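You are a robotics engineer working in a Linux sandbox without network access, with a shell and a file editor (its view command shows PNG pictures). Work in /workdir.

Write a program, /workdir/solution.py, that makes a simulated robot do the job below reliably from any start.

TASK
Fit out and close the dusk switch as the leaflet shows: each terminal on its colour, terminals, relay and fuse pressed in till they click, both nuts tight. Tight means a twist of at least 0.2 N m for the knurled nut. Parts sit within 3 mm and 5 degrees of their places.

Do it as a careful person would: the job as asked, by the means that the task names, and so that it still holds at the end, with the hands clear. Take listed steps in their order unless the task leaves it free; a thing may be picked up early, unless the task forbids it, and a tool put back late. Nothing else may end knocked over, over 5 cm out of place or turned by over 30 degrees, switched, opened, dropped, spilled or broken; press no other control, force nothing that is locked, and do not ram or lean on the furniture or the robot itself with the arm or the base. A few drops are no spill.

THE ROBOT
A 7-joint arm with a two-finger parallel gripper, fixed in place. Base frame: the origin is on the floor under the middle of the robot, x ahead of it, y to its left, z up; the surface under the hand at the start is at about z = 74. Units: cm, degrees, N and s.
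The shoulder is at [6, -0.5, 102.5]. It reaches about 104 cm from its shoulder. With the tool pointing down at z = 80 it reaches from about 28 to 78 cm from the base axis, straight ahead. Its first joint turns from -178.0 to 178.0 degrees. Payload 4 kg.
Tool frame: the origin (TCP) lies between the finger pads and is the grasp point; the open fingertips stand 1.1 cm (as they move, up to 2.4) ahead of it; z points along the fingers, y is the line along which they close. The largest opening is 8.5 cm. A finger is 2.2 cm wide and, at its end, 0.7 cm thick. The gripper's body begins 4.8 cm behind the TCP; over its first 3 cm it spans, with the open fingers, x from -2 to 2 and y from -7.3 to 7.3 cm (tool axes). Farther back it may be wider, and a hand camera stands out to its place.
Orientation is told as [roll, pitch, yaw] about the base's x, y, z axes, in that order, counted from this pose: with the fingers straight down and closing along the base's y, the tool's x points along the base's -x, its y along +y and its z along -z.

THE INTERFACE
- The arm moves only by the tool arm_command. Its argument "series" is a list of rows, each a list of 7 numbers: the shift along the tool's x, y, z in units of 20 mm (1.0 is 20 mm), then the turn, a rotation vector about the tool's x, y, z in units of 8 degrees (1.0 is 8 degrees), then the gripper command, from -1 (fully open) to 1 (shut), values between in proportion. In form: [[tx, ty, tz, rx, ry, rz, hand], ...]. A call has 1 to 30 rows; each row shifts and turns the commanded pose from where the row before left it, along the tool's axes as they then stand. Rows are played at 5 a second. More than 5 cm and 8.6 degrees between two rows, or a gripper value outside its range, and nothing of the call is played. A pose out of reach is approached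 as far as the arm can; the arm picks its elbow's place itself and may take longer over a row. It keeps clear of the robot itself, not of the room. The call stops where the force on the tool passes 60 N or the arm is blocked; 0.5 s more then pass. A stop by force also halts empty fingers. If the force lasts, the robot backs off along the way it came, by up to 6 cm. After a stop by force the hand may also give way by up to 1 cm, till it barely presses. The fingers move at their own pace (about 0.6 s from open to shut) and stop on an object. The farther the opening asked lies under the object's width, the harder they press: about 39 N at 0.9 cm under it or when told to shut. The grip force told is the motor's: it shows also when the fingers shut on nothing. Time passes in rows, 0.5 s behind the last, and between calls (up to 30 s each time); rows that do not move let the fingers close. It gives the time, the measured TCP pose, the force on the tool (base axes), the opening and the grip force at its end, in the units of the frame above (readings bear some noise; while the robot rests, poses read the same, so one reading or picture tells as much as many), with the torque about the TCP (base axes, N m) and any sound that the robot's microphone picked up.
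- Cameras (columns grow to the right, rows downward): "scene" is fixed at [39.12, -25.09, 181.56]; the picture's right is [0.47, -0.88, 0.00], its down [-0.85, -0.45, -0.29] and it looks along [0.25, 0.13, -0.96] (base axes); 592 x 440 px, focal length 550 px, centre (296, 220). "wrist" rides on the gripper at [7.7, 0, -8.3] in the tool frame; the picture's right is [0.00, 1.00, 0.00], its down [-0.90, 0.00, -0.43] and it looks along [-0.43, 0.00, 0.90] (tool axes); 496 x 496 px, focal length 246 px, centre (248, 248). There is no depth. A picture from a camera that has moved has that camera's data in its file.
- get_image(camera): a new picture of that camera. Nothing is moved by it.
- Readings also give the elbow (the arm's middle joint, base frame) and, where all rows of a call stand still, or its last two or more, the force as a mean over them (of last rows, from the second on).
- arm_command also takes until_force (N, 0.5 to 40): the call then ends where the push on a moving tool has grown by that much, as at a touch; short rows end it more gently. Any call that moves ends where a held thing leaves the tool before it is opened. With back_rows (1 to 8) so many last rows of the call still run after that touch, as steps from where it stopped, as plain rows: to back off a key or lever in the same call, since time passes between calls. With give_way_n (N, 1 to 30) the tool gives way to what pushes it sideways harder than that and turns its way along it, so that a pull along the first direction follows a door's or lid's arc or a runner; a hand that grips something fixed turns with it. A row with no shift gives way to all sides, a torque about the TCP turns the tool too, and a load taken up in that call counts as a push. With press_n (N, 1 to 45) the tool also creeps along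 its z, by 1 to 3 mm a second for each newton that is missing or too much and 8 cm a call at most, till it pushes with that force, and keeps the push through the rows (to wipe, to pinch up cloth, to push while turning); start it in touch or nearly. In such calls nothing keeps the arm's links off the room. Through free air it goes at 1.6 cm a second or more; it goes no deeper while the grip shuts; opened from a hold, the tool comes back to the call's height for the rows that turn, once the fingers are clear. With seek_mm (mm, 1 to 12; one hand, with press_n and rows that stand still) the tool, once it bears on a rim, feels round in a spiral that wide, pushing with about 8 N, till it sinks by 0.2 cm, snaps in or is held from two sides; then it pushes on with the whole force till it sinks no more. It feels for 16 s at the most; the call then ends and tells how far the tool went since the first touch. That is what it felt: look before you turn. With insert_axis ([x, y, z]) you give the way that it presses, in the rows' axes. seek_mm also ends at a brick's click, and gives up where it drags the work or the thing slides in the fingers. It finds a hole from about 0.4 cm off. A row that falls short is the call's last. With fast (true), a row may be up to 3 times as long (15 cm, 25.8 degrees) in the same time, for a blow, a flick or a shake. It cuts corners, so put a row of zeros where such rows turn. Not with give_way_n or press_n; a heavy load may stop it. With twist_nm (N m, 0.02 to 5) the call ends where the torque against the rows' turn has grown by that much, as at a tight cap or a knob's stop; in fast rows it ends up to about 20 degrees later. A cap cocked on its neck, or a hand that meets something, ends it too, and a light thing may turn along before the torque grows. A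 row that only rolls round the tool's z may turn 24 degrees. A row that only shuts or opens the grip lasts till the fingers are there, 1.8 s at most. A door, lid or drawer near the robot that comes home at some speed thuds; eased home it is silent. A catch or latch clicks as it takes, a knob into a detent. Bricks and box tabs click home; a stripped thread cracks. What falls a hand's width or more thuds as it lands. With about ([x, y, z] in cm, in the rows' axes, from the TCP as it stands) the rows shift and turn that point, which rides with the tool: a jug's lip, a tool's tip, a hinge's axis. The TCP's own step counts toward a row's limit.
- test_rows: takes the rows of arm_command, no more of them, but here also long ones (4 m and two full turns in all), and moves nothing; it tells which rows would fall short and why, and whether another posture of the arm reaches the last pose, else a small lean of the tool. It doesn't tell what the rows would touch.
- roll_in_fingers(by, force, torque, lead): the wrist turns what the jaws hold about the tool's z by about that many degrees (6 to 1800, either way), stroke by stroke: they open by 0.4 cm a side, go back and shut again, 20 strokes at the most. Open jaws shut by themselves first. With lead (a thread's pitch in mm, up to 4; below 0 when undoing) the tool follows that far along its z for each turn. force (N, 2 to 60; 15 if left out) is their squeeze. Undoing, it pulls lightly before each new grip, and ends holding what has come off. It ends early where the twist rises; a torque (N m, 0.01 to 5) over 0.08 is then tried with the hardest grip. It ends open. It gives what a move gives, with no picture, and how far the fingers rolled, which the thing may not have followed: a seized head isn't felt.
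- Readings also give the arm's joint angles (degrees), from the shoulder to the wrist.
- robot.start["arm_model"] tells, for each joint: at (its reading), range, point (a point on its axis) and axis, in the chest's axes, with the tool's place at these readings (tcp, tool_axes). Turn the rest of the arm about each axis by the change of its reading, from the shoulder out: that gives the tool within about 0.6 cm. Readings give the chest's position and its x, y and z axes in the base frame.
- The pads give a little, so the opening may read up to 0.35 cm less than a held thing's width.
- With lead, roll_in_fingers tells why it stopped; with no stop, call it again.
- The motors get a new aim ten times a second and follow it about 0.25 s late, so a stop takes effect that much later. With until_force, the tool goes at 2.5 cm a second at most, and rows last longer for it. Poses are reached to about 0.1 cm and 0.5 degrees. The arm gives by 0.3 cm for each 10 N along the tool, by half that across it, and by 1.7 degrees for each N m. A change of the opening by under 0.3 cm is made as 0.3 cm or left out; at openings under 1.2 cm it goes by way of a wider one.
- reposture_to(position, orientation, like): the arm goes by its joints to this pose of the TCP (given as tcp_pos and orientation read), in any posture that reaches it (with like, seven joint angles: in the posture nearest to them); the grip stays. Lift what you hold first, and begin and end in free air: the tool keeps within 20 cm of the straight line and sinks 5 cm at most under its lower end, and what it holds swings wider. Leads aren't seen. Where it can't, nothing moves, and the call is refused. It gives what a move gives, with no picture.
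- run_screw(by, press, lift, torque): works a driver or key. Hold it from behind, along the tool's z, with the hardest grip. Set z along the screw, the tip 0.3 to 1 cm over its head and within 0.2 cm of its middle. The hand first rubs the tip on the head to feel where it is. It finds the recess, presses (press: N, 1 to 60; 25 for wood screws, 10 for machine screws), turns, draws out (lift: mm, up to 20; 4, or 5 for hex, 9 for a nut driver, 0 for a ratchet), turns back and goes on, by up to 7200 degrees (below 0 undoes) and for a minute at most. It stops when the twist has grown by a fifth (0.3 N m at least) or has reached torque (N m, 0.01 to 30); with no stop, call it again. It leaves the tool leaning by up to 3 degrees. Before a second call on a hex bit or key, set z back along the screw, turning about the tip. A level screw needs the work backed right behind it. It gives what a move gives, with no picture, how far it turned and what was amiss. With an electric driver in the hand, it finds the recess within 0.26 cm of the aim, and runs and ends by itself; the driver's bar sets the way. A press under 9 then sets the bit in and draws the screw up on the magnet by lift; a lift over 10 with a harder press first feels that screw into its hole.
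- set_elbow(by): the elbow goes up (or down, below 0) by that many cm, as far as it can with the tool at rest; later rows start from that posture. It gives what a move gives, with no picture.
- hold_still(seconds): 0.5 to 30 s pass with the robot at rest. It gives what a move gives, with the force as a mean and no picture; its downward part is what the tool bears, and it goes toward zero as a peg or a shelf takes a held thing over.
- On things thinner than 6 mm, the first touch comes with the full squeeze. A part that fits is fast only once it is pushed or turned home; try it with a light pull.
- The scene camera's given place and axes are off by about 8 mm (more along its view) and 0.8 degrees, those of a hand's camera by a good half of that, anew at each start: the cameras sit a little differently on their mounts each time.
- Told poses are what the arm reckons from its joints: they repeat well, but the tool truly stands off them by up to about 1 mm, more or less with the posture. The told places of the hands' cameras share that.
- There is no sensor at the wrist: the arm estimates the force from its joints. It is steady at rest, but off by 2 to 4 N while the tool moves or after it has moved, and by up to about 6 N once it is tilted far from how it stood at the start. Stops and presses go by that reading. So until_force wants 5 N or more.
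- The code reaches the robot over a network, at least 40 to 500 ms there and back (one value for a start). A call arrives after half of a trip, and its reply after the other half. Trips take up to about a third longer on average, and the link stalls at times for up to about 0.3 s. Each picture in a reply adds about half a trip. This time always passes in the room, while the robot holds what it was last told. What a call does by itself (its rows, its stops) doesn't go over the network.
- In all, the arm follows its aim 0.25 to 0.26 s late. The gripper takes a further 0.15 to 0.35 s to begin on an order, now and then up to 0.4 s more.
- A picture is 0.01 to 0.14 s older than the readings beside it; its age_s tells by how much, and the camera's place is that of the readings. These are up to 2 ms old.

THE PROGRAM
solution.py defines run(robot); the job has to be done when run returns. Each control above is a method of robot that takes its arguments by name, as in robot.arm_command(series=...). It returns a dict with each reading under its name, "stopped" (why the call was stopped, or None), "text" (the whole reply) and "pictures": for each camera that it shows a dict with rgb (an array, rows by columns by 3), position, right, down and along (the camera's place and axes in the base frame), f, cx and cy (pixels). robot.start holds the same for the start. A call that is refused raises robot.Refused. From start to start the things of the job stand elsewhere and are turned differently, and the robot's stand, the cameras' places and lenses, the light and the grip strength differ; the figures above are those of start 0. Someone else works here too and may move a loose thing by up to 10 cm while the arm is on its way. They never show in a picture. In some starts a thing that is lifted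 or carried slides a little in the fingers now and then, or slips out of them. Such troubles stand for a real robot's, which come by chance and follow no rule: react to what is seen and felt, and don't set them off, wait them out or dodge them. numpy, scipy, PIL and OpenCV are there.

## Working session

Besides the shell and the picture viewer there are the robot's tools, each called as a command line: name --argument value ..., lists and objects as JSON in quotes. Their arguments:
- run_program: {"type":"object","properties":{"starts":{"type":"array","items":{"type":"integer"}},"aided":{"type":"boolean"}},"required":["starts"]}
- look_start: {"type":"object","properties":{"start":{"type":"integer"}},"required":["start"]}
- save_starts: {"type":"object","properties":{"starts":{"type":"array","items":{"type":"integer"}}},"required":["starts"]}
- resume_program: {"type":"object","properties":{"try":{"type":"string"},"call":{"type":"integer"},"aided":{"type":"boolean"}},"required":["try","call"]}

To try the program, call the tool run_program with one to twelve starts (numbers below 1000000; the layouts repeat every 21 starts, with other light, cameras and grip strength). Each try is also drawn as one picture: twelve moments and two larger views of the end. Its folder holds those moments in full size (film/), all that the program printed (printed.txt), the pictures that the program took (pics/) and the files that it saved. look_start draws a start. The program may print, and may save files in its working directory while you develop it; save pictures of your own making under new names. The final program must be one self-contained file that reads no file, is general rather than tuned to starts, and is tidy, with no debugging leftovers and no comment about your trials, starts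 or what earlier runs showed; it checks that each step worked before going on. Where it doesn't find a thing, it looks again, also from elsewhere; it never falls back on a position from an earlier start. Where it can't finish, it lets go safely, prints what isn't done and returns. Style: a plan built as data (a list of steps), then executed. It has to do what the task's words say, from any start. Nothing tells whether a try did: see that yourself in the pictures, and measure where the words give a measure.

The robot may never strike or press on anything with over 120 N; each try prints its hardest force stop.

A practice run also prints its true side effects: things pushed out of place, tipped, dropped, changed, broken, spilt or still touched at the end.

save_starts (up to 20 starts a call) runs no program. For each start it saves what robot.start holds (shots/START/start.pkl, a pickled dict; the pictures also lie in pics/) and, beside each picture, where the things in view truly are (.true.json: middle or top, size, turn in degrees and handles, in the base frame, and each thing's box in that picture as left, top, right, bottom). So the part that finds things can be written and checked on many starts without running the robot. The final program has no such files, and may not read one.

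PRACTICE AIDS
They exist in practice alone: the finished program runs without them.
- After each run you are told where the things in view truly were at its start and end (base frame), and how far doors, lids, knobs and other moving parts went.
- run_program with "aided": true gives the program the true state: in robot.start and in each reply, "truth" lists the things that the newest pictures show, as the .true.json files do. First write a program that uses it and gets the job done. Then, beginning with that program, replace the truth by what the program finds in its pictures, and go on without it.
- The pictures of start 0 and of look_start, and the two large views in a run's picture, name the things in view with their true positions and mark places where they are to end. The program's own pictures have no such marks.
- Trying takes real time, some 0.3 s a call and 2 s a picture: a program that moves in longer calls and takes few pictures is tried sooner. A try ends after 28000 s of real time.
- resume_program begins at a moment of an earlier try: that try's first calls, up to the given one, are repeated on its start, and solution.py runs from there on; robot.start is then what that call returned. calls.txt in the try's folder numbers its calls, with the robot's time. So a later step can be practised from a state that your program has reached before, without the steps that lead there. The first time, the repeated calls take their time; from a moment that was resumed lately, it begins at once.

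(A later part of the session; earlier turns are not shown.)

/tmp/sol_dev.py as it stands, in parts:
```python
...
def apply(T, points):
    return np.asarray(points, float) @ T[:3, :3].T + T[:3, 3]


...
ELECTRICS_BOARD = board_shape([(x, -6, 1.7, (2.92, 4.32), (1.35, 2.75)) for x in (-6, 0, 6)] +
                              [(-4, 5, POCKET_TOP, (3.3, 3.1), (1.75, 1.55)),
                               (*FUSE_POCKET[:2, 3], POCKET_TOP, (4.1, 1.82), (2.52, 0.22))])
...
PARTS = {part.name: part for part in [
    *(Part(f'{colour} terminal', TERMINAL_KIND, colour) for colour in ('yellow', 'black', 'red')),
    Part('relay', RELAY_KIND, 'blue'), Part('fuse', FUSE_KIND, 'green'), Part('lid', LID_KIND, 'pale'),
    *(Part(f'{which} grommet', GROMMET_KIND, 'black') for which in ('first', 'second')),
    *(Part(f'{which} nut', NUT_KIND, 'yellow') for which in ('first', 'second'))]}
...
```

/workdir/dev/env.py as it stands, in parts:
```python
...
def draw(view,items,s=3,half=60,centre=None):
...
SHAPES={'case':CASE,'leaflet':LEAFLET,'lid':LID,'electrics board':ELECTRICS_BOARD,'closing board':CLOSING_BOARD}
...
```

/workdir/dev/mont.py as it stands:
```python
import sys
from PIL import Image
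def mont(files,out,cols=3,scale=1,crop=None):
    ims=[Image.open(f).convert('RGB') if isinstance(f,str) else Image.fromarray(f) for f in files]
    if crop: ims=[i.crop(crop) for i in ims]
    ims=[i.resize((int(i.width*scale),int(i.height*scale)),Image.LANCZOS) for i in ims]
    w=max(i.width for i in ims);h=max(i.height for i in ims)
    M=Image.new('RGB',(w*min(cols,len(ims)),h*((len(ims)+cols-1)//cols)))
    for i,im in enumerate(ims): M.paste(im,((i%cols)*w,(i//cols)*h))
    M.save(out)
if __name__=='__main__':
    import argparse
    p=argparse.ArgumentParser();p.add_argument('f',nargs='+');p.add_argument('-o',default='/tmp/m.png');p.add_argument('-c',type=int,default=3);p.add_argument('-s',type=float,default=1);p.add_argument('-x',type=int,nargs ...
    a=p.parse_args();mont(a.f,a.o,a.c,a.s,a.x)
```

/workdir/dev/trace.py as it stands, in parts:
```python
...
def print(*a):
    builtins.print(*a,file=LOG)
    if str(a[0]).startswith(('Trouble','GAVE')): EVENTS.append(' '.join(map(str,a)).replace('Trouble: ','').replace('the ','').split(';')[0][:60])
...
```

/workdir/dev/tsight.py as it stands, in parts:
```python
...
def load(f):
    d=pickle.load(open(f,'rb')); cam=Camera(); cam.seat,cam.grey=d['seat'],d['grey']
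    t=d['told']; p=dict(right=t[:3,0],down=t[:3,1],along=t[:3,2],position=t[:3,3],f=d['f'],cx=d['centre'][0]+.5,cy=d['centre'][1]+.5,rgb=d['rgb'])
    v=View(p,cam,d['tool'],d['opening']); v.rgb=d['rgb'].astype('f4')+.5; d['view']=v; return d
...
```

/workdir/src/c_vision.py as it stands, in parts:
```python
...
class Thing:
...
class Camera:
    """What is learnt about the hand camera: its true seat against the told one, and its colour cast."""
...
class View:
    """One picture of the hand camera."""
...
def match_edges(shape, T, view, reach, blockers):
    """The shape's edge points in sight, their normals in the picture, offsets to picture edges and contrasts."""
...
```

```bash
cd /workdir; cat dev/trace.py dev/x1.py dev/build.py dev/p.sh dev/env.py dev/ed.py; ls runs | tail -20
```

```text
# dev tracing
import pickle,time,base64,zlib
np.set_printoptions(precision=2,suppress=True,linewidth=200)
import builtins,traceback
LOG=open('log.txt','w',buffering=1); EVENTS=[]
def print(*a):
    builtins.print(*a,file=LOG)
    if str(a[0]).startswith(('Trouble','GAVE')): EVENTS.append(' '.join(map(str,a)).replace('Trouble: ','').replace('the ','').split(';')[0][:60])
KNOWN={'stops so far','hardest press of base, trunk or arm so far','clock','tcp_pos','orientation','wrist_force','mean force','moment','gripper_width','finger_force','joint angles','elbow',"joints allow a turn about the tool's z of",'chest position','chest axes'}
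class Spy:
    def __init__(s,robot,n=0):
        s.r=robot; s.n=n; s.start=robot.start; s.Refused=robot.Refused; s.verbose=False; s.truth=None
    def __getattr__(s,k):
        def f(**a):
            try: r=getattr(s.r,k)(**a)
            except s.Refused as e:
                print(' REFUSED',k,e,'from',np.round(s.last['joint angles']),np.round(s.last['tcp_pos']),'to',np.round(a.get('like',0)),np.round(a.get('position',0))); raise
            s.n+=1
            if 'tcp_pos' in r: s.last=r
            if r.get('truth'): s.truth=r['truth']
            odd=[l for l in r['text'].split('\n') if l.strip() and l.split(':')[0] not in KNOWN]
            if (s.verbose or odd) and k!='get_image':
                print(f" #{s.n} {k[:4]}",{q:v for q,v in a.items() if q not in('series','like','position','orientation','insert_axis')} or '',np.array(r['tcp_pos']),'F',np.round(r['wrist_force']),'w',r['gripper_width'],' / '.join(odd).split('; the commanded')[0][:200] if len(odd)==1 else ' / '.join(o[:170] for o in odd))
            return r
        return f
def overlay(view,items,centre,s=3,half=70):
    c=view.pixels(np.array(centre,float)); A=np.array([[s,0,(half-c[0])*s],[0,s,(half-c[1])*s]])
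    im=cv2.warpAffine(np.clip(view.rgb*(0.7+0.3*view.free[...,None]),0,255).astype('u1'),A,(int(2*half*s),int(2*half*s)),flags=cv2.INTER_CUBIC)
    for (sh,T),col in zip(items,[(255,0,255),(0,255,255)]):
        for u in view.pixels(apply(T,sh.seen_from(apply(inv(T),view.eye))[0]))@A[:,:2].T+A[:,2]: cv2.circle(im,tuple(np.round(np.clip(u,-1e4,1e4)).astype(int)),1,col,-1)
    return im
def true_near(spy,p,word):
    c=[x for x in spy.truth or [] if word in x['name']]
    x=min(c,key=lambda x:np.linalg.norm(p-x['centre']),default=None)
    return f"true{np.array(x['centre'])-p} tilt{x['tilt']}" if x else ''
def wrap(cls,name,after=None,before=None):
    f=getattr(cls,name)
    def g(self,*a,**k):
        b=before(self,*a,**k) if before else None
        r=f(self,*a,**k)
        if after: after(self,r,b,*a,**k)
        return r
    setattr(cls,name,g)
def keep_view(self,r,b): self.last=r
wrap(Arm,'picture',keep_view)
def after_sight(self,r,b,part,host):
    a=self.arm; T=a.tool@a.load.pose; sp=a.robot; v=a.last
    d=a.load.pose@inv(b[0]); m=f"#{sp.n} sight {part.name} d{(a.load.pose-b[0])[:3,3]} ry{np.degrees(Rotation.from_matrix(d[:3,:3]).as_rotvec()[1]):.1f} e{edge_support(part.kind.shape,T,[v]):.2f} {true_near(sp,apply(T,part.kind.shape.middle),part.name.split()[-1])}/{lean(T):.0f}"
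    it=[(part.kind.shape,T)]
    if host:
        h=self.world.things[host]; it.append((h.shape,h.pose)); m+=f" host d{(h.pose-b[1])[:3,3]} {heading(h.pose[:3,0])-heading(b[1][:3,0]):.1f} e{edge_support(h.shape,h.pose,[v],[Thing('',part.kind.shape,T),*self.world.others(host)]):.2f}"
    print(m); cv2.imwrite(f'ov_{sp.n:04d}.png',overlay(v,it,T[:3,3],*((3,70) if part.name!='lid' else (1.2,175)))[...,::-1])
    pickle.dump(dict(told=v.told,seat=v.camera.seat,grey=v.camera.grey,rgb=v.rgb.astype('u1'),tool=v.tool,opening=a.opening,f=v.f,centre=v.centre,before=b[0],after=a.load.pose,part=part.name,host=host,world={k:t.pose for k,t in self.world.things.items()},truth=sp.truth),open(f'sight_{sp.n:04d}.pkl','wb'))
wrap(Hand,'sight',after_sight,lambda self,part,host:(self.arm.load.pose.copy(),self.world.things[host].pose.copy() if host else None))
def after_plan(self,m,b,part,seats):
    T=self.world.things[part.name].pose
    print(f"plan {part.name} at{T[:3,3]} lean{lean(T):.0f} w{m.width:.1f}/{m.opening:.1f}/{m.release:.1f} tilt {lean(T@m.grasp@DOWN):.0f}>{lean(m.goal@m.grasp@DOWN):.0f} goal{m.goal[:3,3]} lean{lean(m.goal):.0f}",'FINAL'*m.final+'PINCH'*m.pinch,'%.0fs'%(time.process_time()-b))
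wrap(Planner,'next_move',after_plan,lambda *a:time.process_time())
def save(job,tag):
    a=job.arm; n=a.robot.n
    pickle.dump(dict(n=n,world={k:t.pose for k,t in job.world.things.items()},seat=a.camera.seat,grey=a.camera.grey,asked=a.asked,load=a.load and (a.load.name,a.load.pose),fitted=job.scout.fitted,bays=job.scout.bays,start={k:v for k,v in job.first.items() if k not in('pictures','truth','text')}),open(f'state_{n}.pkl','wb'))
    print(f'== {tag} #{n} clock {a.reading["clock"]:.0f} cpu {time.process_time():.0f}')
ALL={'case':CASE,'leaflet':LEAFLET,**BOARDS,**{k:p.kind.shape for k,p in PARTS.items()}}
def make(robot,state=None):
    spy=Spy(robot)
    if state:
        st=pickle.loads(zlib.decompress(base64.b64decode(state))); spy.start=st['start']; spy.n=st['n']
    job=Job(spy); job.first=spy.start
    if state:
        a=job.arm; a.reading=robot.start if 'tcp_pos' in robot.start else a.reading
        for k,T in st['world'].items(): job.world.put(k,ALL[k],T)
        job.world.middle=st['world']['case'][:3,3]
        a.camera.seat,a.camera.grey,a.asked=st['seat'],st['grey'],st['asked']; job.scout.fitted,job.scout.bays=dict(st['fitted']),st['bays']
        if st['load']: a.load=Thing(st['load'][0],ALL[st['load'][0]],st['load'][1])
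    return job

def after_inspect(self,r,b,part):
    t=self.world.things.get(part.name); sp=self.arm.robot
    if t is None: print(f'#{sp.n} inspect {part.name} GONE from {b[:3,3]}'); return
    c=self.world.things['case'].pose; loc=(inv(c)@t.pose)[:3,3]
    m=refit(part.kind,part.colour,t.pose,t.views,self.world,[part.name],(0,)*6)[0]
    print(f"#{sp.n} inspect {part.name} m{m:.2f}/{len(t.views)} d{(t.pose-b)[:3,3]} lean{lean(t.pose):.1f}",f'incase{loc} yaw{heading((inv(c)@t.pose)[:3,0]):.1f}' if np.abs(loc[:2]).max()<8 else '',true_near(sp,apply(t.pose,part.kind.shape.middle),part.name.split()[-1]))
    cv2.imwrite(f'in_{sp.n:04d}.png',np.hstack([overlay(v,[(t.shape,t.pose)],t.pose[:3,3],*((2.5,45) if part.name!='lid' else (1,150))) for v in t.views[:4]])[...,::-1])
wrap(Scout,'inspect',after_inspect,lambda self,part:self.world.things[part.name].pose.copy())

def before_still(self,name,views):
    if name=='closing board':
        c=self.world.things['case']; s,T=best_fit(CASE,[c.pose],views,blockers=self.world.others('case')); print(f'#{self.arm.robot.n} round: case support {s:.2f}',np.round(gap(T,c.pose),2),'missing',[p.name for p in self.missing()] if len(self.missing())<8 else 'all')
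wrap(Scout,'still_there',None,before_still)
def after_ident(self,r,b,colour,spot,views=()):
    sp=self.arm.robot; new=[k for k in self.world.things if k not in b]
    print(f'#{sp.n} identify {colour} {spot}',*[f"{k} lean{lean(self.world.things[k].pose):.0f} {true_near(sp,apply(self.world.things[k].pose,PARTS[k].kind.shape.middle),k.split()[-1])}" for k in new] or ['no'])
wrap(Scout,'identify',after_ident,lambda self,*a,**k:set(self.world.things))
def run_(robot):
    job=make(robot,STATE); a=job.arm; sp=a.robot
    def loud(on): return lambda self,*x,**k:setattr(sp,'verbose',on)
    def after_align(self,r,b,part,move,host,h): sp.verbose=bool(host); sp.ref=r[:3,3]; sp.verbose and print('  goal tool',r[:3,3])
    wrap(Hand,'align',after_align,loud(False)); wrap(Hand,'let_go',loud(False)); wrap(Hand,'recover',None,loud(False))
    wrap(Hand,'press',loud(False),loud(True))
    def ch(self,part,move):
        if not -.15<a.opening-move.width<.15: print('  hold',a.opening,move.width,a.reading['finger_force'])
    wrap(Hand,'check_hold',None,ch)
    wrap(Job,'screw_on',None,loud(True))
    wrap(Job,'do',lambda self,r,b,step:save(job,step.part.name))
    if not STATE:
        a.go_home(); job.persist(job.scout.survey); print(job.scout.bays,[p.name for p in job.scout.missing()]); save(job,'survey')
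    for step in make_plan(job.scout.bays):
        if (not ONLY or step.part.name.split()[-1] in ONLY) and step.part.name not in job.scout.fitted and not job.persist(functools.partial(job.do,step)): print('GAVE UP',step.part.name); break
    job.withdraw(); builtins.print('fitted',len(job.scout.fitted),'calls',sp.n,'clock',a.reading['clock'],'cpu',time.process_time())
def run(robot):
    try: run_(robot)
    except Exception as e: print(traceback.format_exc()); builtins.print('CRASH',repr(e))
    builtins.print(' | '.join(EVENTS)[:600])
import glob,sys,base64,zlib
def source(extra=()):
    return '\n\n'.join(open(f).read() for f in sorted(glob.glob('/workdir/src/*.py'))+list(extra))
if __name__=='__main__':
    st=[a for a in sys.argv[1:] if a.endswith('.pkl')]; ex=[a for a in sys.argv[1:] if a.endswith('.py')]
    s=source(ex)
    if ex: s+='\nSTATE=%r\n'%(base64.b64encode(zlib.compress(open(st[0],'rb').read())).decode() if st else None)
    if ex: s+='ONLY=%r\n'%[a for a in sys.argv[1:] if '.' not in a]
    open('/workdir/solution.py','w').write(s)
#!/bin/bash
# p.sh RUN [from-pattern] : compact log
f=$(ls -d /workdir/runs/$1*| head -1)/printed.txt
[ -f ${f%/*}/log.txt ] && f=${f%/*}/log.txt
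sed -n "/${2:-.}/,\$p" $f | sed -e 's/ it found no way there; nothing moved//; s/stopped in row [0-9]*: the force on the tool changed by as much as was asked/TOUCH/; s/; the commanded pose is now the meas[a-z ]*//; s/the tool went since the first touch/went/; s/  */ /g; s/\[ /[/g; s/ \]/]/g; s/ terminal/T/g' | cut -c1-${W:-200}
import sys,pickle,glob,json,time,os; sys.path.insert(0,'/workdir/dev')
import build; open('/tmp/sol_dev.py','w').write(build.source()); sys.path.insert(0,'/tmp')
sys.dont_write_bytecode=True
from sol_dev import *
import sol_dev as S
from mont import mont
np.set_printoptions(precision=2,suppress=True,linewidth=170)
def draw(view,items,s=3,half=60,centre=None):
    c=view.pixels(items[0][1][:3,3] if centre is None else np.array(centre,float))
    A=np.array([[s,0,(half-c[0])*s],[0,s,(half-c[1])*s]])
    im=cv2.warpAffine(np.clip(view.rgb*(0.75+0.25*view.free[...,None]),0,255).astype('u1'),A,(int(2*half*s),int(2*half*s)),flags=cv2.INTER_CUBIC)
    for sh,T in items:
        P,_=sh.seen_from(apply(inv(T),view.eye))
        for u in view.pixels(apply(T,P))@A[:,:2].T+A[:,2]:
            cv2.circle(im,tuple(np.round(np.clip(u,-1e4,1e4)).astype(int)),0 if s<4 else 1,(255,0,255),-1)
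    return im
def loadrun(d,cam=None):
    log,truth=pickle.load(open(d+'/log.pkl','rb')); cam=cam or Camera()
    F=sorted(glob.glob(d+'/pics/*wrist.png'))[1:]; assert len(F)==len(log),(len(F),len(log))
    class Lazy(dict):
        def __missing__(s,k):
            p=json.load(open(s['f'][:-4]+'.json')); p['rgb']=cv2.imread(s['f'])[...,::-1].copy()
            s['v']=View(p,cam,s['tool'],s['opening']); return s['v']
    return [Lazy(l,f=f) for l,f in zip(log,F)],truth,cam
RUNS=sorted(glob.glob('/workdir/runs/00[56]_start*'),key=lambda d:int(d.split('start')[1]))
SHAPES={'case':CASE,'leaflet':LEAFLET,'lid':LID,'electrics board':ELECTRICS_BOARD,'closing board':CLOSING_BOARD}
def setup(d):
    L,tr,cam=loadrun(d); seat,grey,P=pickle.load(open('/workdir/dev/big.pkl','rb'))[d]; cam.seat,cam.grey=seat,grey
    w=World()
    for k,T in P.items(): w.put(k,SHAPES[k],T)
    w.middle=P['case'][:3,3]
    return L,tr,cam,w
NAMES={'rail terminal':(TERMINAL_KIND,['red','yellow','black']),'plug-in relay':(RELAY_KIND,['blue']),'plug-in fuse':(FUSE_KIND,['green']),'slide-in grommet':(GROMMET_KIND,['black']),'knurled nut':(NUT_KIND,['yellow'])}

def pic(f,cam,opening=2.4):
    p=json.load(open(f[:-4]+'.json')); p['rgb']=cv2.imread(f)[...,::-1].copy()
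    T=pose(Rotation.from_matrix(np.array([p['right'],p['down'],p['along']]).T).as_matrix(),p['position'])
    return View(p,cam,T@inv(CAMERA_IN_TOOL),opening)
def state(f):
    st=pickle.load(open(f,'rb')); cam=Camera(); cam.seat,cam.grey=st['seat'],st['grey']; w=World()
    for k,T in st['world'].items(): w.put(k,{**SHAPES,**{k:p.kind.shape for k,p in PARTS.items()}}[k],T)
    w.middle=st['world']['case'][:3,3]; return st,cam,w
def sub(p,*pairs):
    p='/workdir/'+p; s=open(p).read()
    for a,b in zip(pairs[::2],pairs[1::2]):
        assert s.count(a)==1,(p,a,s.count(a)); s=s.replace(a,b)
    open(p,'w').write(s)
def between(p,a,b,new):
    p='/workdir/'+p; s=open(p).read(); assert s.count(a)==1,(a,s.count(a)); i=s.index(a); j=s.index(b,i+1) if b else len(s)
    open(p,'w').write(s[:i]+new+s[j:])
011_start0
012_start0
013_start0
014_start0
015_start0
016_start0
017_start0
018_start0
019_start1
019_start2
019_start3
019_start4
020_start1
020_start2
020_start4
020_start5
020_start6
020_start7
020_start8
020_start9
```

```bash
cd /workdir; ls; ls start0/pics; ls runs/020_start2 | head -30; ls runs/020_start2/pics | head; cat dev/ins.py; W=220 dev/p.sh 020_start8 | grep -n -A45 "plan relay" | head -120
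```

```text
dev
pics
runs
shots
solution.py
src
start0
000_scene.json
000_scene.png
000_wrist.json
000_wrist.png
calls.txt
film
film.png
in_0037.png
in_0154.png
in_0187.png
in_0247.png
in_0279.png
in_0325.png
in_0358.png
in_0414.png
in_0443.png
in_0476.png
in_0527.png
in_0558.png
in_0595.png
in_0662.png
in_0693.png
in_0725.png
in_0776.png
in_0782.png
in_0815.png
in_0821.png
in_0852.png
in_0900.png
in_0907.png
in_0954.png
in_0961.png
in_0998.png
log.txt
000_scene.json
000_scene.png
000_wrist.json
000_wrist.png
005_wrist.json
005_wrist.png
008_wrist.json
008_wrist.png
012_wrist.json
012_wrist.png
import re,glob,sys
rows={}
for f in sorted(glob.glob(f'/workdir/runs/{sys.argv[1]}*/log.txt')):
    cur=None; z=None
    for l in open(f):
        if m:=re.match(r'#\d+ sight (.*?) d\[',l): part=m[1].split()[-1]
        if m:=re.match(r'\s+goal tool \[(.*)\]',l): g=list(map(float,m[1].split())); cur=[f.split('start')[1].split('/')[0]+':']; rows.setdefault(part,[]).append(cur); held=True
        elif cur is not None and (m:=re.match(r" #\d+ (arm_|roll) (\{.*?\}) \[(.*?)\] F \[(.*?)\] w (\S+)(.*)",l)):
            o=eval(m[2]); p=list(map(float,m[3].split())); F=list(map(float,m[4].split()))
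            k='S' if 'seek_mm' in o else 'T' if 'until_force' in o else 'R' if 'by' in o else '%d'%o['press_n']
            if float(m[5])<.3: cur.append('f'+k+'*'*('snap' in m[6])+(f'({F[0]:.0f})' if k!='T' else ''))
            else: cur.append(f"{k}{'*'*('snap' in m[6])}={p[2]-g[2]:.2f}"+(f'({F[0]:.0f})' if k in('30',) else ''))
        elif l.startswith(('plan','Trouble','==')) or ' inspect ' in l: cur=None
for k,v in rows.items():
    if len(sys.argv)>2 and k not in sys.argv[2:]: continue
    print(k)
    for c in v: print('  ',*c)
101:plan relay at[71.12 29.51 75.99] lean90 w2.6/3.8/3.8 tilt 30>60 goal[48. 9.77 76.38] lean0 1s
102-#489 sight relay d[-0.02 0.01 0.] ry1.7 e0.85 true[-0.02 0.03 0.03] tilt90/88
103-#494 sight relay d[-0.03 -0.01 0.29] ry-3.4 e0.86 true[-0. 0.01 0.03] tilt4/4
104-#500 sight relay d[-0.04 -0. -0.] ry0.1 e0.86 true[-0.05 -0.04 0.07] tilt0/0
105-#513 inspect relay m1.02/2 d[0. 0.05 0.1] lean0.0 true[-0. -0.06 -0.01] tilt0
106:plan relay at[48. 9.76 76.41] lean0 w2.2/3.4/3.4 tilt 0>0 goal[59.9 -0.1 78.15] lean0 FINAL 0s
107-#527 sight relay d[-0.05 0.01 -0.] ry-0.9 e0.71 true[-0.02 0.03 0.05] tilt0/1
108-#531 sight relay d[-0.01 0. -0.] ry-0.6 e0.77 true[-0.11 0.07 0.07] tilt1/1 host d[0. 0. -0.02] 0.1 e0.89
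109-#534 sight relay d[-0. 0.01 0.] ry1.4 e0.73 true[-0.1 -0.01 0.04] tilt2/2 host d[-0. 0. -0.01] 0.0 e0.89
110-#540 sight relay d[0.02 0.01 0.] ry0.7 e0.73 true[-0.03 -0.02 -0.04] tilt1/1 host d[-0.01 0.01 0.01] -0.0 e0.88
111-#546 sight relay d[-0.04 0. 0.] ry-0.4 e0.74 true[-0.1 -0.03 0.04] tilt0/0 host d[0.01 0.01 -0.01] 0.0 e0.88
112- goal tool [59.83 -0.07 80.27]
113- #550 arm_ {'until_force': 8} [59.85 -0.08 81.28] F [0. -1. 1.] w 2.21 TOUCH
114- #551 arm_ {'press_n': 12, 'seek_mm': 3} [59.86 -0.04 81.03] F [1. -7. 7.] w 2.21 went: [-0.01, 0.04, -0.1]
115- #552 arm_ [59.69 0.31 81.99] F [1. -2. -2.] w 2.21 
116-#555 sight relay d[0.01 -0.01 0.] ry-0.1 e0.74 true[-0.12 0.01 -0.01] tilt0/0 host d[0.01 -0. 0.01] 0.0 e0.90
117-#561 sight relay d[-0. -0.01 0.] ry0.2 e0.75 true[-0.04 0.06 0.03] tilt0/0 host d[-0.01 -0.03 0.] -0.0 e0.89
118-#566 sight relay d[0.02 0.01 0.] ry0.4 e0.74 true[-0.09 0.01 -0.02] tilt0/0 host d[-0.01 0.02 -0.] 0.0 e0.87
119- goal tool [59.84 -0.07 80.29]
120- #571 arm_ {'until_force': 8} [59.82 -0.09 81.2] F [-1. -3. 1.] w 2.21 TOUCH
121- #572 arm_ {'press_n': 12, 'seek_mm': 3} [59.79 -0.06 81.04] F [-2. -6. 11.] w 2.21 went: [-0.01, 0.04, -0.14]
122- #573 arm_ [59.82 0.25 81.98] F [1. -2. -1.] w 2.21 
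123-#576 sight relay d[-0.04 0. 0.] ry-0.3 e0.77 true[-0.11 -0. 0.05] tilt0/0 host d[0.03 -0.01 -0.] -0.0 e0.90
124-#582 sight relay d[0.02 -0.01 0.] ry0.3 e0.74 true[-0.07 0.04 0.05] tilt0/0 host d[-0.02 -0. -0.] 0.0 e0.88
125- goal tool [59.83 -0.07 80.29]
126- #587 arm_ {'until_force': 8} [59.84 -0.07 81.21] F [0. -3. 2.] w 2.21 TOUCH
127- #588 arm_ {'press_n': 12, 'seek_mm': 3} [59.74 -0.04 81.04] F [4. -3. 7.] w 2.21 went: [-0.07, 0.0, -0.13]
128- #589 arm_ [59.5 0.03 81.98] F [0. -2. -2.] w 2.21 
129-Trouble: the relay doesn't enter its place
130-#608 round: case support 0.88 [0.05 0.19] missing []
131-#614 inspect relay m1.05/2 d[0.07 0.04 -0.02] lean0.0 true[-0.12 -0.03 0.02] tilt0
132:plan relay at[48.12 9.83 76.38] lean0 w2.2/3.4/3.4 tilt 0>0 goal[59.9 -0.1 78.12] lean0 FINAL 0s
133-#628 sight relay d[-0.07 0.01 -0.] ry-1.1 e0.69 true[0.03 -0. -0.04] tilt0/1
134-#632 sight relay d[-0. 0.01 0.] ry0.7 e0.76 true[-0.01 0.01 -0.05] tilt1/1 host d[-0.02 -0. -0.01] 0.0 e0.88
135-#638 sight relay d[0.04 -0. 0.] ry0.6 e0.67 true[0.03 0.05 -0.1] tilt1/1 host d[0.01 -0.01 0.01] -0.0 e0.88
136- goal tool [59.8 -0.08 80.26]
137- #643 arm_ {'until_force': 8} [59.88 -0.14 81.46] F [2. -2. 0.] w 2.21 TOUCH
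138- #644 arm_ {'press_n': 12, 'seek_mm': 3} [59.66 -0.08 81.] F [9. 3. 7.] w 2.21 went: [-0.21, 0.03, -0.45]
139- #645 arm_ [59.1 -0.47 82.04] F [1. -1. -0.] w 2.21 
140-#648 sight relay d[0.01 0. 0.] ry-0.4 e0.68 true[0.04 0. -0.09] tilt0/1 host d[-0.01 0.02 -0.01] 0.0 e0.89
141-#654 sight relay d[0. -0. 0.] ry0.5 e0.66 true[-0.01 -0.06 -0.14] tilt0/0 host d[-0.02 0.01 0.03] -0.0 e0.88
142-#660 sight relay d[-0.02 -0. 0.] ry-0.5 e0.69 true[-0.06 -0.03 -0.14] tilt0/1 host d[0.01 -0.02 -0.01] 0.0 e0.87
143-#666 sight relay d[-0.03 -0.01 0.] ry0.2 e0.65 true[0.02 0.02 -0.08] tilt0/0 host d[0.01 0. 0.02] -0.0 e0.88
144- goal tool [59.76 -0.06 80.3]
145- #671 arm_ {'until_force': 8} [59.73 -0.07 81.32] F [1. -4. 2.] w 2.21 TOUCH
146- #672 arm_ {'press_n': 12, 'seek_mm': 3} [59.8 -0.06 81.14] F [-7. -4. 7.] w 2.21 went: [0.05, 0.02, -0.15]
147- #673 arm_ [60.09 0.08 82.33] F [-0. -3. -1.] w 2.21 
148-#676 sight relay d[0.04 -0. 0.01] ry-0.2 e0.75 true[-0.04 0.02 -0.12] tilt0/0 host d[-0.02 -0.01 -0.01] -0.0 e0.87
149-#682 sight relay d[0. -0.01 0.] ry0.1 e0.66 true[0.04 0.04 -0.16] tilt0/0 host d[0.01 0. -0.01] -0.0 e0.87
150- goal tool [59.8 -0.07 80.28]
151- #687 arm_ {'until_force': 8} [59.77 -0.05 81.35] F [-0. -3. 2.] w 2.21 TOUCH
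152- #688 arm_ {'press_n': 12, 'seek_mm': 3} [59.62 -0.02 81.33] F [-1. -2. 2.] w 2.21 went: [-0.18, 0.02, 0.03] / stopped in row 2: it sank and bears again, or is held from two sides
153- #689 arm_ [59.54 -0.04 82.71] F [0. -1. -1.] w 2.21 
154-Trouble: the relay doesn't enter its place
155-#708 round: case support 0.87 [0.04 0.17] missing []
156-#714 inspect relay m1.07/2 d[0.02 0. -0.13] lean0.0 true[-0.02 -0.01 0.04] tilt0
157:plan relay at[48.02 9.81 76.36] lean0 w2.2/3.4/3.4 tilt 0>0 goal[59.87 -0.1 78.12] lean0 FINAL 0s
158-#729 sight relay d[-0.09 -0.01 -0.] ry-0.8 e0.75 true[0.03 0. 0.07] tilt0/1
159-#733 sight relay d[-0.06 0.01 -0.] ry1.3 e0.75 true[-0.06 0.01 0.07] tilt1/1 host d[0.03 0.01 0.01] 0.0 e0.87
160-#739 sight relay d[0.02 0.01 0.] ry0.2 e0.68 true[-0.06 0.03 0.] tilt1/0 host d[-0.01 -0.01 0.] -0.0 e0.87
161-#745 sight relay d[0. -0. 0.] ry0.1 e0.71 true[-0.11 0. 0.07] tilt1/0 host d[-0.02 0. -0.01] -0.0 e0.89
162- goal tool [59.74 -0.05 80.32]
163- #748 arm_ {'until_force': 8} [59.75 -0.05 81.26] F [1. -1. 2.] w 2.21 TOUCH
164- #749 arm_ {'press_n': 12, 'seek_mm': 3} [59.69 -0.05 80.98] F [-0. -4. 7.] w 2.21 went: [-0.02, 0.01, -0.22]
165- #750 arm_ [59.63 0.07 82.01] F [2. -1. -1.] w 2.21 
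166-#754 sight relay d[-0. -0.01 0.] ry-0.3 e0.73 true[-0.08 0.06 -0.] tilt1/0 host d[0. -0.01 0.] -0.0 e0.88
167-#760 sight relay d[-0.01 0.02 0.] ry0.1 e0.71 true[-0.09 -0.03 0.03] tilt0/0 host d[0.04 0.02 -0.] 0.1 e0.89
168- goal tool [59.76 -0.03 80.33]
169- #765 arm_ {'until_force': 8} [59.77 -0.07 81.22] F [1. -2. 2.] w 2.21 TOUCH
170- #766 arm_ {'press_n': 12, 'seek_mm': 3} [59.8 -0.01 81.04] F [-3. -6. 10.] w 2.21 went: [0.04, 0.05, -0.15]
171- #767 arm_ [59.82 0.37 82.08] F [0. -2. -2.] w 2.21 
172-#770 sight relay d[0.01 -0.01 0.] ry-0.2 e0.75 true[-0.03 0.04 0.01] tilt0/0 host d[-0.04 -0.01 -0.] -0.0 e0.89
173-#776 sight relay d[0. 0. 0.] ry-0.0 e0.73 true[-0.09 0.02 0.03] tilt1/0 host d[0.02 -0. 0.] -0.0 e0.87
174-#782 sight relay d[-0. 0.01 0.] ry0.0 e0.77 true[-0.06 0.06 0.02] tilt0/0 host d[-0.02 0. -0.] 0.0 e0.88
175-#788 sight relay d[-0. 0. 0.] ry0.1 e0.77 true[-0.09 0.01 0.03] tilt0/0 host d[0. 0. 0.01] 0.0 e0.88
176- goal tool [59.74 -0.05 80.34]
177- #793 arm_ {'until_force': 8} [59.75 -0.05 81.23] F [1. -1. 2.] w 2.21 TOUCH
178- #794 arm_ {'press_n': 12, 'seek_mm': 3} [59.69 -0.07 81.06] F [2. -3. 6.] w 2.21 went: [-0.05, 0.0, -0.13]
179- #795 arm_ [59.39 0.12 82.07] F [1. -3. -2.] w 2.21 
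180-Trouble: the relay doesn't enter its place
181-#814 round: case support 0.88 [0.01 0.24] missing []
182-#820 inspect relay m1.05/2 d[0.04 0.04 -0.02] lean0.0 true[-0.09 0.02 0.04] tilt0
183:plan relay at[47.99 9.78 76.36] lean0 w2.2/3.4/3.4 tilt 0>0 goal[59.87 -0.09 78.13] lean0 FINAL 0s
184-#834 sight relay d[-0.07 -0.02 -0.] ry-1.0 e0.71 true[0.05 0.03 0.02] tilt0/1
185-#838 sight relay d[-0.01 0.02 0.34] ry2.2 e0.73 true[-0.08 0.05 -0.05] tilt3/2 host d[0. 0.01 0.] 0.0 e0.90
186-#844 sight relay d[0.01 -0.01 0.] ry0.5 e0.71 true[-0.05 0.03 -0.02] tilt0/0 host d[0. -0.01 -0.] -0.0 e0.87
187- goal tool [59.66 0. 80.72]
188- #849 arm_ {'until_force': 8} [59.66 -0.05 81.69] F [-0. -2. 3.] w 2.21 TOUCH
189- #850 arm_ {'press_n': 12, 'seek_mm': 3} [59.62 -0.05 81.49] F [4. -1. 7.] w 2.21 went: [-0.05, -0.05, -0.12]
190- #851 arm_ [59.24 -0.12 82.49] F [2. -0. -0.] w 2.21 
191-#854 sight relay d[-0.01 0.02 0.] ry-0.2 e0.69 true[-0.06 0.02 -0.05] tilt0/1 host d[0.01 0.01 -0.01] -0.0 e0.88
192-#860 sight relay d[0.02 -0.01 0.] ry0.4 e0.75 true[-0.04 0. -0.01] tilt0/1 host d[-0.01 -0. 0.] 0.0 e0.87
193- goal tool [59.67 0.01 80.72]
194- #865 arm_ {'until_force': 8} [59.64 -0.02 81.69] F [-1. -3. 1.] w 2.21 TOUCH
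195- #866 arm_ {'press_n': 12, 'seek_mm': 3} [59.6 0.03 81.47] F [-1. -3. 8.] w 2.21 went: [-0.04, 0.05, -0.16]
196- #867 arm_ [59.38 0.17 82.42] F [1. -1. -3.] w 2.21 
197-#872 sight relay d[-0.02 -0.01 0.] ry-0.5 e0.74 true[-0.04 0.02 0.] tilt1/1 host d[-0.01 0.01 0.02] -0.0 e0.89
198-#875 sight relay d[0.02 -0.02 0.] ry0.5 e0.73 true[-0.05 0.06 0.05] tilt0/0 host d[-0.01 -0.03 -0.01] 0.0 e0.89
199- goal tool [59.66 0.03 80.73]
200- #880 arm_ {'until_force': 8} [59.64 0.04 81.66] F [-1. -2. 0.] w 2.21 TOUCH
201- #881 arm_ {'press_n': 12, 'seek_mm': 3} [59.29 -0.01 81.32] F [1. -1. -1.] w 2.21 went: [-0.37, -0.04, -0.3] / stopped in row 2: it sank and bears again, or is held from two sides
202- #882 arm_ {'press_n': 14} [59.31 -0.01 81.31] F [-6. -0. 14.] w 2.21 
203- #883 arm_ {'press_n': 20} [59.31 -0.01 81.23] F [-6. -0. 18.] w 2.21 
204- #884 arm_ {'press_n': 25} [59.32 -0.01 81.16] F [-8. -0. 23.] w 2.21 
205- #885 arm_ {'press_n': 30} [59.47 0. 80.73] F [-7. -2. 28.] w 2.21 heard: snap
206- #886 arm_ [59.48 0. 80.71] F [-0. -2. -0.] w 3.36 
207- #887 arm_ [59.11 -0.07 84.54] F [1. -1. -1.] w 3.36 
208-== relay #887 clock 1544 cpu 44
209-#894 inspect fuse m1.16/2 d[0. -0.02 0.01] lean90.0 true[-0.06 0.02 -0.08] tilt90
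210-plan fuse at[72. 18.32 75.38] lean90 w2.9/4.1/4.1 tilt 0>0 goal[39. -26.23 74.42] lean90 2s
211-#908 sight fuse d[0.02 0. 0.] ry4.7 e0.85 true[0.01 0.03 -0.03] tilt90/85
212-#914 sight fuse d[-0. -0. -0.] ry-0.4 e0.83 true[-0.02 0. -0.01] tilt95/90
213-#927 inspect fuse m1.19/2 d[0.03 0.04 -0.13] lean90.0 true[-0.01 -0.04 -0.04] tilt90
214-plan fuse at[39.06 -26.22 74.44] lean90 w2.9/4.1/4.1 tilt 60>30 goal[65.45 24.65 77.08] lean0 1s
215-#940 sight fuse d[0.01 -0.01 0.] ry-3.1 e0.87 true[-0.05 -0.07 0.11] tilt90/87
216-#945 sight fuse d[0.14 0.01 0.01] ry0.3 e0.86 true[0.11 -0.01 -0.12] tilt3/0 host d[0. 0. 0.] 0.0 e0.00
217-#951 sight fuse d[0.03 0.01 0.] ry0.2 e0.83 true[0.12 -0.02 -0.06] tilt3/0 host d[0. 0. 0.] 0.0 e0.00
218-#957 sight fuse d[0.03 0. 0.01] ry-0.2 e0.82 true[0.21 -0.01 -0.09] tilt3/0 host d[0. 0. 0.] 0.0 e0.00
219-#963 sight fuse d[-0.04 0.01 0.] ry0.3 e0.83 true[0.11 0.01 -0.03] tilt3/0 host d[0. 0. 0.] 0.0 e0.00
220- goal tool [63.85 24.77 79.23]
```

View /workdir/start0/pics/000_scene.png

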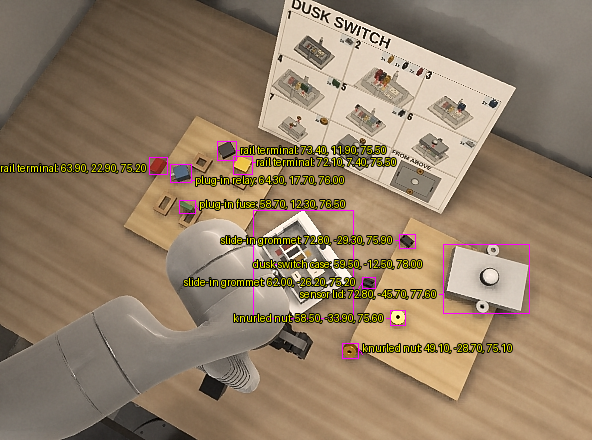

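```bash
cd /workdir; ls pics | head -30; W=220 dev/p.sh 020_start8 | sed -n 214,250p
```

```text
plan fuse at[39.06 -26.22 74.44] lean90 w2.9/4.1/4.1 tilt 60>30 goal[65.45 24.65 77.08] lean0 1s
#940 sight fuse d[0.01 -0.01 0.] ry-3.1 e0.87 true[-0.05 -0.07 0.11] tilt90/87
#945 sight fuse d[0.14 0.01 0.01] ry0.3 e0.86 true[0.11 -0.01 -0.12] tilt3/0 host d[0. 0. 0.] 0.0 e0.00
#951 sight fuse d[0.03 0.01 0.] ry0.2 e0.83 true[0.12 -0.02 -0.06] tilt3/0 host d[0. 0. 0.] 0.0 e0.00
#957 sight fuse d[0.03 0. 0.01] ry-0.2 e0.82 true[0.21 -0.01 -0.09] tilt3/0 host d[0. 0. 0.] 0.0 e0.00
#963 sight fuse d[-0.04 0.01 0.] ry0.3 e0.83 true[0.11 0.01 -0.03] tilt3/0 host d[0. 0. 0.] 0.0 e0.00
 goal tool [63.85 24.77 79.23]
 #968 arm_ {'until_force': 8} [63.85 24.81 79.39] F [-3. -1. 3.] w 2.88 
 #969 arm_ [63.85 24.8 79.39] F [-1. -0. -1.] w 4.08 
 #970 arm_ [62.66 24.87 84.4] F [1. -2. -2.] w 4.08 
#976 inspect fuse m1.17/2 d[0.13 -0.08 -0.2] lean0.0 true[-0.09 -0.01 0.06] tilt0
plan fuse at[65.59 24.61 77.05] lean0 w2.9/4.1/4.1 tilt 0>0 goal[61.24 3.33 77.83] lean0 FINAL 1s
#990 sight fuse d[0.01 0.01 0.] ry-1.1 e0.91 true[-0.11 0.02 0.04] tilt0/1
#995 sight fuse d[0.01 -0.01 0.] ry0.6 e0.86 true[-0.04 0.03 0.01] tilt1/1 host d[-0.02 -0.03 0.] -0.1 e0.90
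#999 sight fuse d[-0.02 -0.01 0.] ry0.2 e0.87 true[-0.03 0.02 0.05] tilt0/0 host d[-0.02 -0. 0.01] 0.1 e0.88
#1005 sight fuse d[-0.01 0. 0.] ry-0.0 e0.80 true[0.06 0.09 0.07] tilt0/0 host d[-0.01 -0.01 -0.01] -0.0 e0.87
#1011 sight fuse d[-0. 0.02 0.] ry-0.3 e0.77 true[0.04 0.05 0.1] tilt0/0 host d[0.04 0. -0.01] -0.0 e0.86
 goal tool [61.44 3.78 80.61]
 #1016 arm_ {'until_force': 8} [61.42 3.76 81.24] F [1. -1. -0.] w 2.88 TOUCH
 #1017 arm_ {'press_n': 14} [61.42 3.75 81.05] F [-4. -2. 15.] w 2.88 
 #1018 arm_ {'press_n': 20} [61.43 3.75 80.59] F [-5. -2. 20.] w 2.88 heard: snap
 #1019 arm_ [61.43 3.75 80.59] F [1. -1. -1.] w 4.08 
 #1020 arm_ [61.31 3.72 84.85] F [-0. -3. -2.] w 4.08 
== fuse #1020 clock 1718 cpu 50
#1027 inspect first grommet m1.08/2 d[-0. 0. -0.01] lean27.0 true[-0.06 0.01 0.06] tilt27
plan first grommet at[68.66 -12.81 75.34] lean27 w1.3/2.5/1.9 tilt 27>0 goal[56.89 2.67 76.89] lean0 FINAL 2s
#1041 sight first grommet d[-0.07 -0.01 -0.] ry-0.1 e0.64 true[-0.06 -0.05 0.13] tilt27/27
#1046 sight first grommet d[0.05 0.03 0.] ry-0.1 e0.60 true[0.03 0.03 -0.04] tilt1/0 host d[-0.01 0.07 0.06] -0.0 e0.84
#1052 sight first grommet d[-0.01 0.01 0.] ry-0.2 e0.61 true[-0.05 -0.01 0.01] tilt1/0 host d[0. 0.04 -0.01] 0.0 e0.79
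#1058 sight first grommet d[0. -0. 0.] ry-0.1 e0.61 true[-0.06 0.03 -0.] tilt1/0 host d[0.01 -0.01 -0.] 0.1 e0.79
#1062 sight first grommet d[0. -0.02 0.] ry-0.1 e0.60 true[0. -0.05 -0.04] tilt1/0 host d[0.01 -0.02 0.02] -0.0 e0.78
 goal tool [56.91 2.77 78.6]
 #1065 arm_ {'until_force': 8} [56.92 2.77 80.46] F [0. -2. 1.] w 1.24 TOUCH
 #1066 arm_ {'press_n': 12, 'seek_mm': 3} [56.85 2.75 78.68] F [-1. -2. -0.] w 1.24 went: [-0.06, 0.0, 0.0] / stopped in row 2: it sank and bears again, or is held from two sides
 #1067 arm_ [56.85 2.75 78.68] F [-0. -2. -1.] w 1.92 
 #1068 arm_ [56.79 2.83 84.14] F [1. -3. -3.] w 1.92 
#1074 inspect first grommet m0.92/2 d[0. 0.02 -0.02] lean0.0 incase[6.83 0.01 3.01] yaw-179.7 true[0.03 -0.03 -0.02] tilt0
```

```bash
cd /workdir; python3 dev/ins.py 020 | cut -c1-200
```

```text
terminal
   1: T=0.19 14=0.17 20=0.16 25*=0.06
   1: T=0.13 14=0.11 20=0.10 25=0.10 30*=0.01(-7)
   1: T=0.15 14=0.13 20=0.12 25*=-0.01
   2: T=0.09 14=0.08 20=0.07 25=0.07 30=0.06(-7) 30=0.06(-6) fT f16(-4) f24(-4) f32*(-8)
   2: T=0.08 14=0.05 20*=-0.03
   2: T=0.15 14=0.14 20=0.14 25=0.13 30=0.01(-4) 30=-0.03(-4) fT f16(-5) f24(-7) f32*(-9)
   4: T=0.32 14=0.30 20*=0.22
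   4: T=0.12 14=0.10 20=0.08 25*=0.01
   4: T=0.13 14=0.12 20=0.11 25=0.10 30=0.08(-6) 30*=-0.02(-5)
   5: T=0.23 14=0.22 20=0.22 25=0.21 30=0.20(-8) 30=0.20(-6) fT f16(-6) f24(-8) f32*(-9)
   5: T=0.22 14=0.20 20=0.19 25=0.19 30=0.18(-5) 30=0.18(-5) fT f16(-5) f24(-6) f32*(-8)
   5: T=0.18 14=0.16 20=0.15 25=0.13 30*=0.03(-9)
   6: T=0.22 14=0.20 20=0.20 25=0.19 30=0.18(-5) 30=0.18(-5) fT f16(-3) f24(-4) f32*(-10)
   6: T=0.24 14=0.22 20=0.21 25*=0.11
   6: T=0.19 14=0.18 20=0.18 25=0.17 30=0.14(-5) 30=0.11(-6) fT f16(-5) f24(-7) f32(-8) f39*(-10)
   7: T=0.17 14=0.16 20=0.15 25=0.15 30=0.14(-7) 30=0.14(-5) fT f16(-4) f24(-5) f32(-6) f39*(-10)
   7: T=0.20 14=0.19 20=0.18 25=0.18 30=0.17(-5) 30=0.16(-4) fT f16(-4) f24(-5) f32(-8) f39(-8) f45(-9) f45*(-7)
   7: T=0.15 14=0.13 20=0.12 25=0.10 30=-0.04(-5) 30=-0.09(-4) fT f16(-4) f24(-5) f32(-6) f39(-8) f45(-8) f45(-7) f45*(-8)
   8: T=0.19 14=0.18 20=0.17 25=0.17 30=0.16(-7) 30=0.15(-5) fT f16(-5) f24(-6) f32(-8) f39(-8) f45*(-12)
   8: T=0.23 14=0.22 20=0.21 25*=0.11
   8: T=0.17 14=0.16 20=0.14 25=0.13 30*=-0.10(-6)
   9: T=0.19 14=0.17 20=0.16 25*=0.07
   9: T=0.18 14=0.17 20=0.16 25=0.15 30*=0.03(-8)
   9: T=0.11 14=0.09 20*=0.02
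relay
   1: T=0.85 S=0.52 14=0.51 20=0.47 25=0.42 30*=-0.02(-6)
   2: T=0.79 S=0.49 14=0.49 20=0.44 25=0.37 30*=-0.08(-7)
   4: T=0.80 S=0.48 14=0.48 20=0.45 25=0.38 30*=-0.04(-8)
   5: T=0.88 S=0.55 14=0.54 20=0.51 25*=0.04
   6: T=0.92 S=0.59 14=0.59 20=0.54 25*=0.08
   7: T=0.77 S=0.28 14=0.27 20=0.16 25*=-0.22
   8: T=1.01 S=0.76
   8: T=0.91 S=0.75
   8: T=0.92 S=0.75
   8: T=1.20 S=0.74
   8: T=1.02 S=0.84
   8: T=1.07 S=1.05
   8: T=0.94 S=0.66
   8: T=0.89 S=0.71
   8: T=0.89 S=0.72
   8: T=0.97 S=0.77
   8: T=0.97 S=0.75
   8: T=0.93 S=0.59 14=0.58 20=0.50 25=0.43 30*=0.00(-7)
   9: T=0.84 S=0.50 14=0.50 20=0.45 25*=0.03
fuse
   1: T=0.07
   1: T=0.62 14=0.44 20*=0.06
   2: T=0.13
   2: T=1.05 S=0.43 14=0.42 20=0.40 25=0.36 30=0.25(-5) 30=0.03(-5) fT f16(-1) f24*(-8)
   4: T=0.03
   4: T=0.81 S=0.40 14=0.39 20=0.38 25=0.36 30=0.31(-8) 30=0.31(-6) fT f16(-2) f24(-5) f32*(-7)
   5: T=0.05
   5: T=0.68 S*=0.15
   6: T=-0.02
   6: T=0.61 14=0.52 20*=0.04
   7: T=0.08
   7: T=0.50 14*=0.07
   8: T=0.16
   8: T=0.63 14=0.44 20*=-0.02
   9: T=0.10
   9: T=0.58 14=0.41 20*=0.00
grommet
   1: T=-0.01
   1: T=0.07
   2: T=0.09
   2: T=0.03
   4: T=0.10
   4: T=0.02
   5: T=0.10
   5: T=0.08
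   6: T=0.08
   6: T=0.10
   7: T=0.05
   7: T=0.08
   8: T=1.86 S=0.08
   8: T=0.02
   9: T=0.09
   9: T=0.06
lid
   1: T=0.05
   2: T=0.02
   4: T=0.01
   5: T=-0.01
   6: T=0.05
   7: T=0.09
   8: T=0.00
   9: T=0.08
nut
   1: T=0.63 R=0.39 R=0.15 R=0.01 R=0.02
   1: T=0.64 R=0.33 R=0.14 R=0.10 R=0.07
   2: T=0.59 R=0.40 R=0.12 R=0.04 R=0.05
   2: T=0.58 R=0.29 R=0.03 R=-0.01 R=-0.01
   4: T=0.58 R=0.43 R=0.37 R=0.32 R=0.33
   4: T=0.63 R=0.55 R=0.50 R=0.42 R=0.44
   5: T=0.69 R=0.53 R=0.38 R=0.26 R=0.26
   6: T=0.68 R=0.43 R=0.24 R=0.15 R=0.15
   6: T=0.64 R=0.34 R=0.13 R=-0.07 R=-0.20
   7: T=0.67 R=0.41 R=0.28 R=0.15 R=0.16
   7: T=0.66 R=0.40 R=0.30 R=0.32 R=0.31 R=0.32
   8: T=0.63 R=0.32 R=0.20 R=0.19 R=0.20
   8: T=0.66 R=0.42 R=0.25 R=0.25 R=0.24
   9: T=0.69 R=0.44 R=0.15 R=-0.05 R=-0.04
   9: T=0.64 R=0.46 R=0.22 R=0.11 R=0.12 R=0.10
```

```bash
cd /workdir/dev; cat tsight.py | head -40; cat > t1.py <<'E'
from env import *
d=pickle.load(open('../runs/020_start8/sight_0945.pkl','rb'))
cam=Camera(); cam.seat,cam.grey=d['seat'],d['grey']
p=dict(right=d['told'][:3,0],down=d['told'][:3,1],along=d['told'][:3,2],position=d['told'][:3,3],f=d['f'],cx=d['centre'][0]+.5,cy=d['centre'][1]+.5,rgb=d['rgb'])
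v=View(p,cam,d['tool'],d['opening'])
ALL={**SHAPES,**{k:p.kind.shape for k,p in PARTS.items()}}
B=d['world']['electrics board']
for k,T in d['world'].items():
    if k!='electrics board': print(k,len(match_edges(ELECTRICS_BOARD,B,v,2,[Thing(k,ALL[k],T)])[0]))
print(d['host'],v.eye)
cv2.imwrite('/tmp/m.png',draw(v,[(ELECTRICS_BOARD,B)],1.5,248,centre=apply(v.pose,[0,0,10]))[...,::-1])
E
python3 t1.py
```

```text
from env import *
def load(f):
    d=pickle.load(open(f,'rb')); cam=Camera(); cam.seat,cam.grey=d['seat'],d['grey']
    t=d['told']; p=dict(right=t[:3,0],down=t[:3,1],along=t[:3,2],position=t[:3,3],f=d['f'],cx=d['centre'][0]+.5,cy=d['centre'][1]+.5,rgb=d['rgb'])
    v=View(p,cam,d['tool'],d['opening']); v.rgb=d['rgb'].astype('f4')+.5; d['view']=v; return d
def true_of(d,T):
    part=PARTS[d['part']]; p=apply(T,part.kind.shape.middle)
    c=[x for x in d['truth'] or [] if d['part'].split()[-1] in x['name']]
    return min(c,key=lambda x:np.linalg.norm(p-x['centre']),default=None),p
FILES=sorted(glob.glob('../runs/01[4-9]*/sight_*.pkl')+glob.glob('../runs/02*/sight_*.pkl'))
if __name__=='__main__':
  n=0
  for f in FILES:
    d=load(f); v=d['view']; sh=PARTS[d['part']].kind.shape; tool=d['tool']; T0=tool@d['before']
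    x,p=true_of(d,T0)
    if not x: continue
    n+=1
    r0=(np.array(x['centre'])-p)@tool[:3,:3]; r1=(np.array(x['centre'])-true_of(d,tool@d['after'])[1])@tool[:3,:3]
    ang=gap(d['before'],d['after'])[1]
    if max(np.hypot(r0[0],r0[2]),np.hypot(r1[0],r1[2]))>.22 or ang>3:
        fits=[fit_edges(sh,T0,[v],fr,re,axes=tool[:3,:3]) for _,fr,re in HELD_FITS]
        print(f[8:].replace('/sight',''),d['part'][-8:],'prior',r0,'post',r1,'turn %.0f'%ang,'tilt',x['tilt'],'%.0f>%.0f'%(lean(T0),lean(tool@d['after'])),'g',-tool[2,:3].round(1),[round(edge_support(sh,T,[v]),2) for T in fits])
  print(n)
leaflet 0
case 0
lid 0
closing board 0
first nut 0
second nut 0
first grommet 0
second grommet 0
black terminal 0
red terminal 0
yellow terminal 0
relay 0
electrics board [53.68 25.3  85.4 ]
```

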